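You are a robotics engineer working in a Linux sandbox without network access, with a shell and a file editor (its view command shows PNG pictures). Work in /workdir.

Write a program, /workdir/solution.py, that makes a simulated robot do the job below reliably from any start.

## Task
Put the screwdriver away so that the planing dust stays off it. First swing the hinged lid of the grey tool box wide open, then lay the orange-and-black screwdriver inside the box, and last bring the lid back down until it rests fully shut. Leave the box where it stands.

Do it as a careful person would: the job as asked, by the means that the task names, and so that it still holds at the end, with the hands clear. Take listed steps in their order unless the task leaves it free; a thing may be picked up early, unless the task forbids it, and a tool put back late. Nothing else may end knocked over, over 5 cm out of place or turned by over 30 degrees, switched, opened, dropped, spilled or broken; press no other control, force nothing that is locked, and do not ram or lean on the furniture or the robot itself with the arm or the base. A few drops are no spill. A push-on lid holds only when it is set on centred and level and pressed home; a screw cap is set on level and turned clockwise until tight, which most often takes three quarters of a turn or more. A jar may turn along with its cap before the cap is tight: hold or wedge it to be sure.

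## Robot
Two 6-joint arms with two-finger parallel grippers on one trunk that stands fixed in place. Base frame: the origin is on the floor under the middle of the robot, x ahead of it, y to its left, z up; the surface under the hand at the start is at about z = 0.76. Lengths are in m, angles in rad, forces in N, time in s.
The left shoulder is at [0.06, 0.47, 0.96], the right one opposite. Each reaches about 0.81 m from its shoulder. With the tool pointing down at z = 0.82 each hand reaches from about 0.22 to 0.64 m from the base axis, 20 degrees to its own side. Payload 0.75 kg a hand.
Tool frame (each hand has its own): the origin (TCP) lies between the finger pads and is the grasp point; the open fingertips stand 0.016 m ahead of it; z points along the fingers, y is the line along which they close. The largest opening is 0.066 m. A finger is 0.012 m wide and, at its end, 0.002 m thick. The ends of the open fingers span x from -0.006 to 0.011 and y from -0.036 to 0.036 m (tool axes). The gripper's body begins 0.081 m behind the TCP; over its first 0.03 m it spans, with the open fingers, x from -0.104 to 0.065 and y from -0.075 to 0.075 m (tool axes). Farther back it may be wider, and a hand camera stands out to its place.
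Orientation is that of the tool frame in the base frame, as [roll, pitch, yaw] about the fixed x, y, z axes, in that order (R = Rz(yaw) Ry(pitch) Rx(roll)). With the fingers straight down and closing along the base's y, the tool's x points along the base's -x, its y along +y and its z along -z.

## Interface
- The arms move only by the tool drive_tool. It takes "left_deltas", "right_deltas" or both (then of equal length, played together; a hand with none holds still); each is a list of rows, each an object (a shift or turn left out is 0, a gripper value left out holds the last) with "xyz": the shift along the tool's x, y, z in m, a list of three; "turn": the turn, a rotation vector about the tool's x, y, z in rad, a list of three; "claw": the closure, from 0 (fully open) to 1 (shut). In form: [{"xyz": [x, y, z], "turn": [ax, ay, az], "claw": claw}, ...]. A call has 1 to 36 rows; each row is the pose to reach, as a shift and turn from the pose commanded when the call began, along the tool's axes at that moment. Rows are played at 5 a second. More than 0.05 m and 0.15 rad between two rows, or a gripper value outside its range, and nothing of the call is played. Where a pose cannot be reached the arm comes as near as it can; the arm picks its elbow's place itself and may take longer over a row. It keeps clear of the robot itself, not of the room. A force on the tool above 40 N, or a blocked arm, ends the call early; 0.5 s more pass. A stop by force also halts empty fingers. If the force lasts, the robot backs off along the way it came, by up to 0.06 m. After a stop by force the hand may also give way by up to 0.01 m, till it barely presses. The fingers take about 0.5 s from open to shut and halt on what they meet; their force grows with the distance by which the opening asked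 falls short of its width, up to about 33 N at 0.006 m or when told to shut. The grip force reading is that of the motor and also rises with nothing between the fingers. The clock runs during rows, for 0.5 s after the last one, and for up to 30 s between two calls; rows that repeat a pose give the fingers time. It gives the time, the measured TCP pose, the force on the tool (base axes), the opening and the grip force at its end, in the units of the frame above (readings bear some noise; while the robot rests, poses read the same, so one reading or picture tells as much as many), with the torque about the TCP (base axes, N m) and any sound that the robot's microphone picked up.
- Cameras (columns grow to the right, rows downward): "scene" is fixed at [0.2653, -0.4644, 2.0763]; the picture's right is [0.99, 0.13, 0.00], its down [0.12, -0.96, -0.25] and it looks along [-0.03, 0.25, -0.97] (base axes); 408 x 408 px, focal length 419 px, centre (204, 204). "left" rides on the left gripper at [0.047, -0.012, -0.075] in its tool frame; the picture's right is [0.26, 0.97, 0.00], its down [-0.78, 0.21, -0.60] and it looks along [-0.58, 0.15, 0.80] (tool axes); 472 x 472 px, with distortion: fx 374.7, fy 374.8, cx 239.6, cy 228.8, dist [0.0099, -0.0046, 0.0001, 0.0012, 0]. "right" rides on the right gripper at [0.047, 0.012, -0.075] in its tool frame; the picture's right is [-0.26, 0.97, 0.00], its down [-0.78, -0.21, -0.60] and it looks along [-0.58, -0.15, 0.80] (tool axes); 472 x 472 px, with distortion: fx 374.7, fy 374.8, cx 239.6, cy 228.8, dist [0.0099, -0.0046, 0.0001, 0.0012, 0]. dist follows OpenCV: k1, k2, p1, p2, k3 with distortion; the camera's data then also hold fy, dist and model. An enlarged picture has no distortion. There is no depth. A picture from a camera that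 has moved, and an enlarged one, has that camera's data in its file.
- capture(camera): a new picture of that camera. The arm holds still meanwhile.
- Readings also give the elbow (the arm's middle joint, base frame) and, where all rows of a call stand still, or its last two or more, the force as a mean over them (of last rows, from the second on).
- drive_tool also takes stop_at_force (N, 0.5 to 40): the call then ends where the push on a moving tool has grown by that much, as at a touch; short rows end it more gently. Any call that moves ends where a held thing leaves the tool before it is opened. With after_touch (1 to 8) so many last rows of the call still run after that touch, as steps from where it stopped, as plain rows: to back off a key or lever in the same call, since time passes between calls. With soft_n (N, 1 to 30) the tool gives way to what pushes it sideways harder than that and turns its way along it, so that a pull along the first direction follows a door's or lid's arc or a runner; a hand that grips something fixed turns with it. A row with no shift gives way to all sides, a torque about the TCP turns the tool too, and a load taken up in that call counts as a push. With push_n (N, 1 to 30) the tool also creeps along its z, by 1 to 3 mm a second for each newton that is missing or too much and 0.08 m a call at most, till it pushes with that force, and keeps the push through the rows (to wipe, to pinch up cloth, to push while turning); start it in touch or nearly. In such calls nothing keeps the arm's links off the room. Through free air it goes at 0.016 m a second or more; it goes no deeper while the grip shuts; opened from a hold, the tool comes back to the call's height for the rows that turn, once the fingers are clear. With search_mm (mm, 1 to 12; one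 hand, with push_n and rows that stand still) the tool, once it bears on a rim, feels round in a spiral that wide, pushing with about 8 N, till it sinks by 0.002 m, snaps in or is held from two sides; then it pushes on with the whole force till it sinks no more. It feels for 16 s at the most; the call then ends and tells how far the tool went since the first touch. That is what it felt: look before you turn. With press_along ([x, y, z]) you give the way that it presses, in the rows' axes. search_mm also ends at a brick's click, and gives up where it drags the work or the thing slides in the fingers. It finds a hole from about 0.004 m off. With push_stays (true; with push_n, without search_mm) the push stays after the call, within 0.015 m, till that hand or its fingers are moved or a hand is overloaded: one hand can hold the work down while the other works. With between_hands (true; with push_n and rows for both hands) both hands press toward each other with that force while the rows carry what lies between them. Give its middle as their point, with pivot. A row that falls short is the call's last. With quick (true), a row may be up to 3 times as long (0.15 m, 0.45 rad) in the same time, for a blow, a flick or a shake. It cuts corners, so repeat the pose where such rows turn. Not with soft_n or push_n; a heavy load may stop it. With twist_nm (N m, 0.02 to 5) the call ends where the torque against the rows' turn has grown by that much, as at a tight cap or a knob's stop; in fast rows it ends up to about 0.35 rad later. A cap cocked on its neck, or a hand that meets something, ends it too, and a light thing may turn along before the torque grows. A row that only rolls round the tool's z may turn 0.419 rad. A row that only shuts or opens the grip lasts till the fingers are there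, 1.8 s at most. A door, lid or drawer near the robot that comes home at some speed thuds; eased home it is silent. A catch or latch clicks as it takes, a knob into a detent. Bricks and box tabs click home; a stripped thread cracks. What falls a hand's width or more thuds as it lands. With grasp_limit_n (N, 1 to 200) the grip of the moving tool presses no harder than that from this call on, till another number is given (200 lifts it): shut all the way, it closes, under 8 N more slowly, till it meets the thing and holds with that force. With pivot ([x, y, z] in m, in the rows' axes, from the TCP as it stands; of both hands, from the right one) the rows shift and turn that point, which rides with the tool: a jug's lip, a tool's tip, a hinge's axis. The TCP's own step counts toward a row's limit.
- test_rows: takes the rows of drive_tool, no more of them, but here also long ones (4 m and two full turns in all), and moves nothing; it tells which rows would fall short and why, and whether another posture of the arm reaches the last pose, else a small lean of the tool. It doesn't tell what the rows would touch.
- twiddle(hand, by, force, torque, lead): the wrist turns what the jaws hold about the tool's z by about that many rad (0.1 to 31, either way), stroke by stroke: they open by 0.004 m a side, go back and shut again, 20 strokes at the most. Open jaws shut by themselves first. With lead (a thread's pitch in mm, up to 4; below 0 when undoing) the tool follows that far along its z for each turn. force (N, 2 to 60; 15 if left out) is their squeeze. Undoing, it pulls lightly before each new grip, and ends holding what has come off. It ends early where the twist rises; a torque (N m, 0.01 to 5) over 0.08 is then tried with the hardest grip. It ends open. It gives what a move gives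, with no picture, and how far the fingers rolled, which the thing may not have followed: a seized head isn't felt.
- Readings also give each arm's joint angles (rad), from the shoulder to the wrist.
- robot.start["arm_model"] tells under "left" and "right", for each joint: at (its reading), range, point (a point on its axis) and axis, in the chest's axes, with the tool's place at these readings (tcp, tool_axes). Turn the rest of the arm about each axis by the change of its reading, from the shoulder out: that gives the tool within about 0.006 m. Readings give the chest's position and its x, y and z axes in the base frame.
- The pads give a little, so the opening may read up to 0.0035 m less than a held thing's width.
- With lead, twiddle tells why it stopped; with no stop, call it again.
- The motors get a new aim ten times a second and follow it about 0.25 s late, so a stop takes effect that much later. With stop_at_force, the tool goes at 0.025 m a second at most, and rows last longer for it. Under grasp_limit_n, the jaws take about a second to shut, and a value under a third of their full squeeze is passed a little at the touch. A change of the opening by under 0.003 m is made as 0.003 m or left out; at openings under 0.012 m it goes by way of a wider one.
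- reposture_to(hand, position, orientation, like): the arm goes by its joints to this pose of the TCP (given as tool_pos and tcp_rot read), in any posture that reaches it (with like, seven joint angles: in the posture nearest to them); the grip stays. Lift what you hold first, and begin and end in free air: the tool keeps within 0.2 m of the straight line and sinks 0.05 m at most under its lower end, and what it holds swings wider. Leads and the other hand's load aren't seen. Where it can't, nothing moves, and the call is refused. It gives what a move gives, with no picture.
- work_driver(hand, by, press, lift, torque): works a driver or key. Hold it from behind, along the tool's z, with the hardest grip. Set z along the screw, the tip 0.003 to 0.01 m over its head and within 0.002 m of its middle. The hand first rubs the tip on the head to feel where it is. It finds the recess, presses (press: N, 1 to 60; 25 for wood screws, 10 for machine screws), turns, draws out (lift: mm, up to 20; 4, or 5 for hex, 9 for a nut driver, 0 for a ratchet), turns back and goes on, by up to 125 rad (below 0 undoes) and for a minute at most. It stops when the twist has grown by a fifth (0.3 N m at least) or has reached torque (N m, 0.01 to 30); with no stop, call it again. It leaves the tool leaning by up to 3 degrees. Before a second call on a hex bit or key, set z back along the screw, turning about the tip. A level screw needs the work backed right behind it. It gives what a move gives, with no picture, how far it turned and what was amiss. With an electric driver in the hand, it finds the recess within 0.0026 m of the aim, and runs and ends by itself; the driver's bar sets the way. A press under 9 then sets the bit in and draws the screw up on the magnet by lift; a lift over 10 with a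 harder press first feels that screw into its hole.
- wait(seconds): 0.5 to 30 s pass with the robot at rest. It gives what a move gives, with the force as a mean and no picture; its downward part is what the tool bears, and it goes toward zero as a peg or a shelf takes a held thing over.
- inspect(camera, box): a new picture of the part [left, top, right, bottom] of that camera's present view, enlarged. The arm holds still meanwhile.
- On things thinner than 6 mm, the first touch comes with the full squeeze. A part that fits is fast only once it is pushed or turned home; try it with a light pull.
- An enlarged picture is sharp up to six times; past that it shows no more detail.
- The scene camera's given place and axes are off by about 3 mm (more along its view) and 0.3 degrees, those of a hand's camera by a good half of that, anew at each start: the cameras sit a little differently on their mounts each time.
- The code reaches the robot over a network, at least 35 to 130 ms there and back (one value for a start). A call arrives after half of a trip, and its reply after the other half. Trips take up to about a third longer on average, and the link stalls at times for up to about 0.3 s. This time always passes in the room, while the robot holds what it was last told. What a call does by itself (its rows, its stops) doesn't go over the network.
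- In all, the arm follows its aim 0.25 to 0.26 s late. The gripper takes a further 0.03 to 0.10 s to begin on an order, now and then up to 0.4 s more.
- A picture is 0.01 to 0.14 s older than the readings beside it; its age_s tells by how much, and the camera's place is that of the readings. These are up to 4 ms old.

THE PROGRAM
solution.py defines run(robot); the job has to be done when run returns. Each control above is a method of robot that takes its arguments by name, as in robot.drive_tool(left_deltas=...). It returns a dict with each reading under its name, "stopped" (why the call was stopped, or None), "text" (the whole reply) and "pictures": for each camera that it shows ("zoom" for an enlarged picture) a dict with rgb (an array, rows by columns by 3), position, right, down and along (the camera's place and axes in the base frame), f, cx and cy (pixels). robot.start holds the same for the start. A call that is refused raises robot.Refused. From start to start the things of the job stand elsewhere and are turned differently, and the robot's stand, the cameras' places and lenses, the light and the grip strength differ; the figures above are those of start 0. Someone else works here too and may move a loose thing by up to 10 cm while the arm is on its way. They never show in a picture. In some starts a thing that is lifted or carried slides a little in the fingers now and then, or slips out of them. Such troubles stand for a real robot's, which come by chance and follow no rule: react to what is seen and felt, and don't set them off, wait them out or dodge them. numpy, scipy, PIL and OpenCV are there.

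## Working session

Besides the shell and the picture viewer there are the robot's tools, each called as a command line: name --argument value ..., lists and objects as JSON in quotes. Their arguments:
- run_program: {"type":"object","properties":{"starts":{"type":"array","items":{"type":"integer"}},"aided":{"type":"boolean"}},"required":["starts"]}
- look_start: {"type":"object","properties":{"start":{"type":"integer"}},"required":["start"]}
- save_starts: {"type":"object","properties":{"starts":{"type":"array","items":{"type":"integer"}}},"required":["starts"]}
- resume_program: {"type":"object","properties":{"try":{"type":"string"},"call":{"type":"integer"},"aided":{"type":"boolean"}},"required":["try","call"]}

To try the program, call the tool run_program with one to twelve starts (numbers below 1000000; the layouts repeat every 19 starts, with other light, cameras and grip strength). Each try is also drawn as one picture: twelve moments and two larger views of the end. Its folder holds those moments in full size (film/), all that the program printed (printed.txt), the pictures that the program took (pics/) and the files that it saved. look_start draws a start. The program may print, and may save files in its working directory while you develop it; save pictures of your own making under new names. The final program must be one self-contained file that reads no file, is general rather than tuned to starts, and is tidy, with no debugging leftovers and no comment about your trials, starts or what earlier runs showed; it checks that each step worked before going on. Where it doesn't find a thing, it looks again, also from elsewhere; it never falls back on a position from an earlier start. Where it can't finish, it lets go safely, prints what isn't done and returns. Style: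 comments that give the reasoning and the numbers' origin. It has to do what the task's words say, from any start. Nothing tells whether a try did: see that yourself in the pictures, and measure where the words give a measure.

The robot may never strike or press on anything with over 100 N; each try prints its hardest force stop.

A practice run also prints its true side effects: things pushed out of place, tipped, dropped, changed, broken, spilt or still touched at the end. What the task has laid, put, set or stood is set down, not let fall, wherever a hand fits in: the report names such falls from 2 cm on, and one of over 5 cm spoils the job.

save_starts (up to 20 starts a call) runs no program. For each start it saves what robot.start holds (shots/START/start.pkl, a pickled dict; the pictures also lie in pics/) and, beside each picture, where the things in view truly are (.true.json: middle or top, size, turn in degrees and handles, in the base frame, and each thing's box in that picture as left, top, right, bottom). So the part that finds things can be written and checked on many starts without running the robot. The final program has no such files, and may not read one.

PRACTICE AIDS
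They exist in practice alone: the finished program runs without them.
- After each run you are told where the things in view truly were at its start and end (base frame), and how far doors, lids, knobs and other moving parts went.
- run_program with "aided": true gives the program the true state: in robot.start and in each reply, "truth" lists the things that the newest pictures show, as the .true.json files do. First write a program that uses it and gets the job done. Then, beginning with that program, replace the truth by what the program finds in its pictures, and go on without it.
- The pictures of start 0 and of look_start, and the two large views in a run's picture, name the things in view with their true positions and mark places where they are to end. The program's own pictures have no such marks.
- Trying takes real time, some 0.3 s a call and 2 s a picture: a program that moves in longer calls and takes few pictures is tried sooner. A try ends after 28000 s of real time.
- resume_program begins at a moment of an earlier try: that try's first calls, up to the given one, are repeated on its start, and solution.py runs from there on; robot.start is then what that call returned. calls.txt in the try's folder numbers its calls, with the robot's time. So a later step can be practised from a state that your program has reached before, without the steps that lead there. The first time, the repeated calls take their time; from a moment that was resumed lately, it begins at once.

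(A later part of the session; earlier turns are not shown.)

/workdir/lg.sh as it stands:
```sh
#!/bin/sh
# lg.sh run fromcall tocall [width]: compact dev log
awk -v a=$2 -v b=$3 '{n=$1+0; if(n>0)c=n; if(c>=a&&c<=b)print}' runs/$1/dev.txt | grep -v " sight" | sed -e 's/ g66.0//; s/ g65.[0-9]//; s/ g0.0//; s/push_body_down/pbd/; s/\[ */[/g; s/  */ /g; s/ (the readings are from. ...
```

```bash
cd /workdir; a=$(grep "^== stow" runs/054_start112/dev.txt | head -1 | awk '{print $4}'); ./lg.sh 054_start112 $((a+9)) $((a+50)) 230 | sed 's/|\[0.42, -0.01\] -93 t0//' | cut -c1-150; ./lg.sh 054_start109 18 48 190 | cut -c1-150; grep -B8 "not seen" runs/054_start105/dev.txt | cut -c1-220
```

```text
137 swing r [117 -328 257] p89 lag [-385 -345 144] F [-23 -7 -8] 
138 close_in r [183 -292 230] p90 lag [27 15 -2] F [-11 -3 -1]  sd [114 -320 15] y-157 t157
 !! 138 right hand out of reach, approached as far as the arm can: row 3 (row 3: the arm is stretched; short by 0.005 m and 0.0 rad)
 .. 139 sd_from_hand (array([115.1, -325.7, 7.6]), -154)
140 close_in r [156 -302 105] p88 lag [3 0 20] F [28 6 -2]  sd [114 -320 15] y-157 t157
 .. 141 sd_from_hand (array([112.7, -324.4, 8.7]), -154)
142 close_in r [147 -304 73] p90 lag [3 -1 18] F [25 8 -4]  sd [114 -320 15] y-157 t157
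 .. 143 sd_from_hand (array([118.9, -322.6, 17.3]), -155)
144 straddle r [121 -321 82] p90 lag [1 -2 16] F [22 7 -3] g54.0  sd [114 -320 15] y-157 t157
145 straddle r [119 -323 82] p90 lag [0 -2 13] F [18 6 -4] g54.0  sd [114 -320 15] y-157 t157
146 straddle r [122 -323 73] p88 lag [-2 -2 -5] F [5 0 5] g54.0  sd [114 -320 15] y-157 t157
147 straddle r [117 -325 37] p89 lag [0 0 -2] F [-10 -3 4] g54.0  sd [114 -320 15] y-157 t157
148 straddle r [117 -323 24] p89 lag [2 1 -2] F [-15 -5 7] g54.0  sd [114 -320 15] y-157 t157
149 stow_sd r [119 -323 24] p90 lag [0 0 -2] F [-15 -4 3] g33.4  sd [116 -323 15] y-160 t159
150 carry_into_box r [120 -330 67] p87 lag [6 1 20] F [-2 -2 -10] g19.9  sd [113 -322 15] y-160 t169
151 carry_into_box r [120 -330 68] p87 lag [12 2 172] F [5 1 1]  sd [112 -319 15] y-158 t157
 !! 151 stopped in row 1 (right hand): the held thing left the tool; the commanded pose is now the measured one
Trying to lay the sd in the box: the fingers have no hold of the sd's handle.
152 withdraw r [120 -330 268] p85 lag [0 0 12] F [-7 -2 -10] 
153 withdraw r [120 -330 270] p86 lag [0 -1 10] F [-9 -2 -10] 
154 swing r [-254 -691 395] p89 lag [379 355 -120] F [5 -12 9] 
 .. 155 box_in_photo 34/0.54 71/0.77 (array([0.4255, -0.017 ]), np.float64(-1.9), 104)
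== stow_sd call 155 t 194 box [0.42, -0.01] -93.0
156 swing r [-20 -331 300] p90 lag [-248 -346 100] F [3 0 8] 
157 come_to_see r [-3 -203 234] p89 lag [3 5 5] F [-15 -10 -4]  sd [112 -319 15] y-158 t157
159 stow_sd r [0 -134 195] p90 lag [3 4 6] F [-16 -15 -4]  sd [112 -319 15] y-158 t157
161 withdraw r [2 -131 273] p90 lag [0 0 12] F [-14 -12 -10]  sd [112 -319 15] y-158 t157
162 withdraw r [6 -326 273] p89 lag [-4 -3 12] F [17 7 5]  sd [112 -319 15] y-158 t157
163 swing r [-254 -690 390] p88 lag [260 357 -109] F [1 -2 -9] 
164 swing r [-136 -579 392] p88 lag [-124 -103 8] F [6 -3 1] 
165 sd_from_around r [-136 -579 392] p88 lag [-3 1 8] F [5 -4 1]  sd [112 -319 15] y-158 t157
 .. 166 sd_from_hand (array([111.4, -308.4, 5.7]), -156)
 .. 166 plan_grasp (-3, -12)
167 swing r [109 -313 246] p78 lag [-256 -257 155] F [-21 -5 -6] 
168 close_in r [184 -266 217] p78 lag [17 9 3] F [-7 -1 1]  sd [112 -319 15] y-158 t157
 !! 168 right hand out of reach, approached as far as the arm can: row 4 (row 4: the arm is stretched; short by 0.018 m and 0.0 rad)
 .. 169 sd_from_hand (array([113. , -324.4, 4.4]), -155)
170 close_in r [155 -300 102] p77 lag [2 -1 20] F [29 6 -2]  sd [112 -319 15] y-158 t157
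 .. 171 sd_from_hand (array([109.2, -322.3, 6.1]), -154)
172 close_in r [143 -304 68] p78 lag [4 -1 20] F [25 6 -5]  sd [112 -319 15] y-158 t157
 .. 173 sd_from_hand (array([116.8, -320.9, 16.2]), -155)
174 straddle r [122 -333 79] p77 lag [2 -2 18] F [23 4 -4] g54.4  sd [112 -319 15] y-158 t157
175 straddle r [121 -334 78] p78 lag [1 -2 17] F [22 4 -3] g54.4  sd [112 -319 15] y-158 t157
176 straddle r [124 -330 71] p78 lag [-4 0 -2] F [5 -1 4] g54.4  sd [112 -319 15] y-158 t157

18 __init__ l [-119 -12 152] p6 lag [2 -1 7] F [-2 -3 3] |[0.366, 0.0] -81 t0 lid -0.0
20 __init__ l [-119 -12 151] p5 lag [4 0 7] F [-5 -7 2] |[0.366, 0.0] -81 t0 lid -0.0
22 __init__ l [-118 -13 151] p5 lag [6 0 8] F [-5 -8 2] |[0.366, 0.0] -81 t0 lid -0.0
24 __init__ l [-118 -12 151] p5 lag [8 1 9] F [-7 -10 2] |[0.367, 0.0] -81 t0 lid -0.0
26 __init__ l [-117 -12 150] p6 lag [9 2 9] F [-6 -9 0] |[0.368, 0.0] -81 t0 lid -0.0
28 step l [-115 -13 155] p6 lag [6 -1 15] F [-2 17 1] |[0.372, 0.0] -81 t0 lid -0.0
29 step l [-115 -14 160] p6 lag [5 -2 22] F [-3 12 -2] |[0.373, 0.0] -81 t0 lid -0.0
30 step l [-113 -15 162] p6 lag [4 -3 31] F [-2 14 -8] |[0.374, 0.0] -81 t0 lid 0.1
31 step l [-111 -16 164] p6 lag [3 -5 39] F [-1 9 -12] |[0.375, 0.0] -80 t1 lid 0.1 |1.3 -0.0 0.0,-17
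33 step l [-110 -18 167] p6 lag [2 -5 48] F [-1 -15 -19] |[0.376, -0.001] -80 t1 lid 0.1 |2.0 -0.0 0.0,-17
35 step l [-110 -19 168] p6 lag [2 -6 53] F [-2 -9 -21] |[0.377, -0.002] -80 t2 lid 0.1 |2.2 -0.0 0.0,-15
37 step l [-109 -22 169] p6 lag [2 -6 59] F [-1 -8 -23] |[0.377, -0.003] -80 t2 lid 0.1 |2.4 -0.0 0.0,-15
39 step l [-106 -27 179] p6 lag [0 -4 55] F [0 -3 -20] |[0.377, -0.007] -78 t5 lid 0.4 |5.3 0.0 0.0,-19
41 pbd r [-67 -237 171] p42 lag [2 3 4] F [-12 -3 1] |[0.379, -0.008] -78 t0 lid 9.7
42 pbd r [-67 -225 167] p42 lag [-3 4 -1] F [2 -7 10] |[0.38, -0.007] -78 t0 lid 9.8
43 pbd r [-69 -219 165] p42 lag [-1 3 1] F [-2 -6 6] |[0.381, -0.003] -78 t0 lid 9.9
44 pbd l [-109 -30 202] p5 lag [2 -1 32] F [0 0 -8] r [-69 -217 161] p42 lag [0 2 2] F [2 -2 4] |[0.382, -0.002] -78 t0 lid 8.6
Trying to open the lid: the tab slipped off the finger.
46 withdraw r [-66 -257 159] p42 lag [1 -1 4] F [6 3 1] |[0.382, -0.002] -78 t0 lid 2.1
47 withdraw r [-66 -258 270] p42 lag [0 -1 15] F [0 2 -9] |[0.382, -0.002] -78 t0 lid 2.1
48 swing r [-324 -653 390] p88 lag [189 434 -111] F [2 0 -9] |[0.382, -0.002] -78 t0 lid 2.1
150 set_down r [  0 -60  53] p72 lag [-6 -5 -5] F [2 3 4] g32.1 | box [0.391, 0.015] -88 t0 lid 105.0 sd [  7 -61  38] y88 t18
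151 set_down r [ -1 -62  37] p72 lag [-5 -5 -6] F [2 3 5] g32.1 | box [0.391, 0.015] -88 t0 lid 105.0 sd [  6 -63  23] y88 t17
152 set_down r [  0 -62  34] p72 lag [-6 -5 -7] F [2 1 8] g32.1 | box [0.391, 0.015] -88 t0 lid 105.0 sd [  7 -63  19] y88 t17
153 set_down r [  0 -61  34] p72 lag [ -6  -5 -12] F [-4 -5 14] g32.1 | box [0.391, 0.015] -88 t0 lid 105.0 sd [  7 -63  19] y88 t17
154 set_down r [  1 -62  28] p72 lag [-6 -5 -6] F [1 2 6] g53.2 | box [0.391, 0.015] -88 t0 lid 105.0 sd [  9 -62  19] y88 t22
155 set_down r [ -6 -66 108] p74 lag [-1  1 21] F [ 0 -1 -9] g53.2 | box [0.391, 0.015] -88 t0 lid 105.0 sd [  9 -62  19] y88 t22
156 stow_screwdriver r [  1 -96 171] p71 lag [-2 -4 15] F [14 14 -2] g65.9 | box [0.391, 0.015] -88 t0 lid 105.0 sd [  9 -62  19] y88 t22
   .. 157 screwdriver_from_hand None
Trying to lay the screwdriver in the box: the screwdriver was not seen to lie in the box.
```

```bash
cd /workdir && ls && wc -l src/* && cat mk.sh && cat src/a_head.py src/b_arm.py
```

```text
__pycache__
ba.py
ba2.py
ba2m.pkl
ba2x.pkl
ba3.py
data.py
dev.py
e_job_053.py
exp1.py
exp10.py
exp11.py
exp12.py
exp13.py
exp14.py
exp15.py
exp16.py
exp17.py
exp18.py
exp19.py
exp2.py
exp20.py
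exp21.py
exp22.py
exp23.py
exp24.py
exp25.py
exp26.py
exp27.py
exp3.py
exp4.py
exp5.py
exp6.py
exp7.py
exp8.py
exp9.py
hand.py
layouts.pkl
lg.sh
lib.py
lib2.py
mk.sh
model.pkl
mont.py
new.pkl
old.pkl
pics
runs
sd_data.pkl
shots
sol_045.py
sol_046.py
sol_047.py
solution.py
src
st.sh
start0
t1.py
t10.py
t11.py
t12.py
t13.py
t14.py
t15.py
t16.py
t17.py
t18.py
t19.py
t1x.pkl
t2.py
t20.py
t21.py
t22.py
t23.py
t3.py
t4.py
t5.py
t6.py
t7.py
t8.py
t9.py
torq.py
view
vis0.py
vis1.py
visx.py
   60 src/a_head.py
  216 src/b_arm.py
  266 src/c_box.py
   82 src/d_driver.py
  671 src/e_job.py
   70 src/z_dev.py
 1365 total
#!/bin/sh
cd /workdir; cat src/a_head.py src/b_arm.py src/c_box.py src/d_driver.py src/e_job.py $( [ "$1" = final ] || echo src/z_dev.py ) > solution.py; python3 -m py_compile solution.py
"""Put the screwdriver away: open the tool box, lay the screwdriver in it, shut the lid."""
import warnings

import cv2
import numpy as np
from scipy import ndimage, optimize
from scipy.spatial.transform import Rotation

UP = np.array([0.0, 0.0, 1.0])
TABLE_Z = 0.76


class Unfinished(Exception):
    """A step could not be done; the message says which."""


# ---------------------------------------------------------------- geometry

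def vec(*parts):
    return np.array(parts, float)


def unit(v):
    return v / np.linalg.norm(v, axis=-1, keepdims=True)


def turn(rotvec):
    return Rotation.from_rotvec(rotvec).as_matrix()


def rotvec(matrix):
    return Rotation.from_matrix(matrix).as_rotvec()


def about_x(degrees):
    return turn([np.radians(degrees), 0, 0])


def about_y(degrees):
    return turn([0, np.radians(degrees), 0])


def about_z(degrees):
    return turn([0, 0, np.radians(degrees)])


def heading(v):
    return np.degrees(np.arctan2(v[1], v[0]))


def side_on(yaw, pitch):
    """Tool axes with the fingers pointing at `yaw`, `pitch` degrees under the level, and one jaw
    above the other. The camera is then on the fingers' left."""
    return about_z(yaw) @ about_y(pitch) @ np.array([[0, 0, 1.0], [1, 0, 0], [0, 1, 0]])


def top_down(yaw):
    """Tool axes with the fingers straight down and the camera looking toward `yaw` degrees."""
    return about_z(yaw) @ np.diag([-1.0, 1.0, -1.0])


# ---------------------------------------------------------------- arms

TIP = 0.016        # fingertips ahead of the TCP
JAW = 0.033        # each open jaw beside the tool's axis
OPEN, SHUT = 0.0, 1.0


class Kinematics:
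    """One arm from robot.start["arm_model"]; the third of its seven joints is a stand-in."""
    JOINTS = [0, 1, 3, 4, 5, 6]

    def __init__(self, model, chest):
        self.home = np.array(model["at"])[self.JOINTS]
        self.low, self.high = np.array(model["range"])[self.JOINTS].T
        self.points = np.array(model["point"])[self.JOINTS] + chest
        self.axes = unit(np.array(model["axis"])[self.JOINTS])
        self.tcp = np.array(model["tcp"]) + chest
        self.tool = Rotation.from_matrix(np.array(model["tool_axes"]).T).as_matrix()

    def forward(self, angles):
        """TCP, tool axes and the 6 x 6 Jacobian at these joint angles."""
        rot, shift, points, axes = np.eye(3), np.zeros(3), [], []
        for point, axis, angle in zip(self.points, self.axes, angles - self.home):
            points.append(rot @ point + shift)
            axes.append(rot @ axis)
            step = turn(axis * angle)
            shift, rot = shift + rot @ (point - step @ point), rot @ step
        tcp = rot @ self.tcp + shift
        return tcp, rot @ self.tool, np.c_[np.cross(axes, tcp - np.array(points)), axes].T

    def inverse(self, pos, rot, seed):
        """The joint angles next to `seed` that come nearest to the pose, and the miss in m."""
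        angles, weight = np.array(seed, float), vec(1, 1, 1, 0.3, 0.3, 0.3)
        for _ in range(80):
            tcp, axes, jacobian = self.forward(angles)
            miss = np.r_[pos - tcp, rotvec(rot @ axes.T)] * weight
            if np.linalg.norm(miss) < 1e-4:
                break
            jacobian = jacobian * weight[:, None]
            step = jacobian.T @ np.linalg.solve(jacobian @ jacobian.T + 1e-4 * np.eye(6), miss)
            angles = np.clip(angles + step / max(1, np.abs(step).max() / 0.4), self.low, self.high)
        return angles, np.linalg.norm(miss)


class Rig:
    """The robot with its latest readings, its two hands and the place of the box."""

    def __init__(self, robot):
        self.robot = robot
        self.readings = dict(robot.start)
        self.left, self.right = Hand(self, "left"), Hand(self, "right")
        self.box_pos = self.box_rot = None
        self.home = None        # where the box stood before the robot touched it
        self.touched = False    # whether the robot may have shifted it from there
        self.laid = False       # whether the screwdriver has been set down in the box

    def call(self, control, **arguments):
        reply = getattr(self.robot, control)(**arguments)
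        self.readings.update(reply)
        return reply

    def photo(self, camera):
        return Photo(self.call("capture", camera=camera)["pictures"][camera])

    def drive(self, goals, step=0.03, claw=None, hold=0, **options):
        """Take the commanded pose of each hand in `goals` straight to its (pos, rot), at most
        `step` m and 0.12 rad a row. True if all rows were played."""
        begin = {hand: (hand.aim_pos, hand.aim_rot) for hand in goals}
        moves = {hand: (pos - hand.aim_pos, rotvec(hand.aim_rot.T @ rot))
                 for hand, (pos, rot) in goals.items()}
        count = max(int(max(np.linalg.norm(shift) / step, np.linalg.norm(spin) / 0.12)) + 1
                    for shift, spin in moves.values())
        shares = np.minimum(np.arange(1, count + hold + 1) / count, 1)
        for first in range(0, len(shares), 36):
            deltas = {}
            for hand, (shift, spin) in moves.items():
                rows = deltas[hand.side + "_deltas"] = []
                for share in shares[first:first + 36]:
                    pos, rot = begin[hand][0] + shift * share, begin[hand][1] @ turn(spin * share)
                    rows.append({"xyz": (hand.aim_rot.T @ (pos - hand.aim_pos)).tolist(),
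                                 "turn": rotvec(hand.aim_rot.T @ rot).tolist()})
                    if claw is not None:
                        rows[-1]["claw"] = float(claw)
                hand.aim_pos, hand.aim_rot = pos, rot
            reply = self.call("drive_tool", **deltas, **options)
            if reply["stopped"] or "out of reach" in reply["text"]:
                # The robot then takes the measured pose for the commanded one.
                for hand in (self.left, self.right) if reply["stopped"] else goals:
                    hand.aim_pos, hand.aim_rot = hand.read_pos, hand.read_rot
                return False
        return True


class Hand:
    """One hand. Three poses differ on these soft arms: the commanded one (aim), the one that the
    motors read, and the true one. The last is the reading plus an error that the hand's camera
    measures, and that holds for a few centimetres around the place where it was measured."""

    def __init__(self, rig, side):
        self.rig, self.side = rig, side
        start = rig.robot.start
        self.kinematics = Kinematics(start["arm_model"][side], np.array(start["chest position"]))
        self.aim_pos, self.aim_rot = self.read_pos, self.read_rot
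        self.outward = 1 if side == "left" else -1    # the sign of y on its own side
        self.parked = False
        self.forget()

    def forget(self):
        self.error_pos, self.error_rot = np.zeros(3), np.eye(3)

    def reading(self, name):
        return self.rig.readings[f"{self.side}_{name}"]

    @property
    def read_pos(self):
        return np.array(self.reading("tool_pos"))

    @property
    def read_rot(self):
        return Rotation.from_euler("xyz", self.reading("tcp_rot")).as_matrix()

    @property
    def gap(self):
        return self.reading("finger_gap")

    @property
    def angles(self):
        return np.array(self.reading("joint angles"))[Kinematics.JOINTS]

    @property
    def pos(self):
        """The true TCP in the box frame."""
        return self.rig.box_rot.T @ (self.read_pos + self.error_pos - self.rig.box_pos)

    @property
    def rot(self):
        """The true tool axes in the box frame."""
        return self.rig.box_rot.T @ self.error_rot @ self.read_rot

    @property
    def lead(self):
        """How far the command is ahead of the reading, in the box's axes."""
        return self.rig.box_rot.T @ (self.aim_pos - self.read_pos)

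    def as_read(self, pos, rot):
        """What the motors read when the hand is truly at this pose of the box frame."""
        rig = self.rig
        return rig.box_pos + rig.box_rot @ pos - self.error_pos, self.error_rot.T @ rig.box_rot @ rot

    def aim_for(self, pos, rot):
        """The command for a pose of the box frame, given that the arm trails as much as now."""
        pos, rot = self.as_read(pos, rot)
        return self.aim_pos + pos - self.read_pos, rot @ self.read_rot.T @ self.aim_rot

    def aim_by(self, shift):
        return self.aim_pos + self.rig.box_rot @ vec(*shift), self.aim_rot

    def go(self, pos, rot, **options):
        return self.rig.drive({self: self.aim_for(pos, rot)}, **options)

    def shift(self, shift, **options):
        return self.rig.drive({self: self.aim_by(shift)}, **options)

    def reach(self, pos, rot, within=0.004, **options):
        """Go to a pose of the box frame and make up for what joint friction leaves undone."""
        for _ in range(4):
            if not self.go(pos, rot, **options):
                return False
            if np.linalg.norm(self.pos - pos) < within:
                break
        return True

    def grip(self, claw, force=200):
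        return self.rig.drive({self: (self.aim_pos, self.aim_rot)}, claw=claw, hold=1,
                              grasp_limit_n=force)

    def swing_to(self, pos, rot):
        """Go by the joints, through free air, to a pose of the base frame: elbow up and wrist
        unflipped, as at the start."""
        shoulder = self.kinematics.points[1]
        slew = np.radians(heading(pos - 0.2 * rot[:, 2] - shoulder)) * self.kinematics.axes[0, 2]
        fits = [self.kinematics.inverse(pos, rot, [slew, 0.1, 1.6, roll, 1.4, spin])
                for roll in (0, -1.2, 1.2) for spin in (0, -2, 2)]
        angles, _ = min(fits, key=lambda fit: 100 * fit[1] + (fit[0][4] < 0) + 0.1 * abs(fit[0][3]))
        self.parked = False
        return self.swing(angles, pos, rot)

    def swing(self, angles, pos, rot, halvings=2):
        """The robot refuses a swing that bulges by over 0.2 m; that one is made in halves."""
        with warnings.catch_warnings():
            warnings.simplefilter("ignore")    # a level tool is the Euler angles' singular case
            euler = Rotation.from_matrix(rot).as_euler("xyz")
        try:
            reply = self.rig.call("reposture_to", hand=self.side, position=pos.tolist(),
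                                  orientation=euler.tolist(), like=np.insert(angles, 2, 0).tolist())
        except self.rig.robot.Refused:
            if not halvings:
                raise
            middle = (self.angles + angles) / 2
            return (self.swing(middle, *self.kinematics.forward(middle)[:2], halvings - 1)
                    and self.swing(angles, pos, rot, halvings - 1))
        self.aim_pos, self.aim_rot = (self.read_pos, self.read_rot) if reply["stopped"] else (pos, rot)
        return not reply["stopped"]

    def hover(self, yaw, facing):
        """High over the table in the direction `yaw` from the shoulder, the camera toward `facing`."""
        self.forget()
        return self.swing_to(self.kinematics.points[1] + about_z(yaw) @ vec(0.24, 0, 0.2), top_down(facing))

    def park(self):
        """Out to the hand's own side, where the arm hides least from the scene camera."""
        if not self.parked:
            self.parked = self.hover(69 * self.outward, 69 * self.outward)
```

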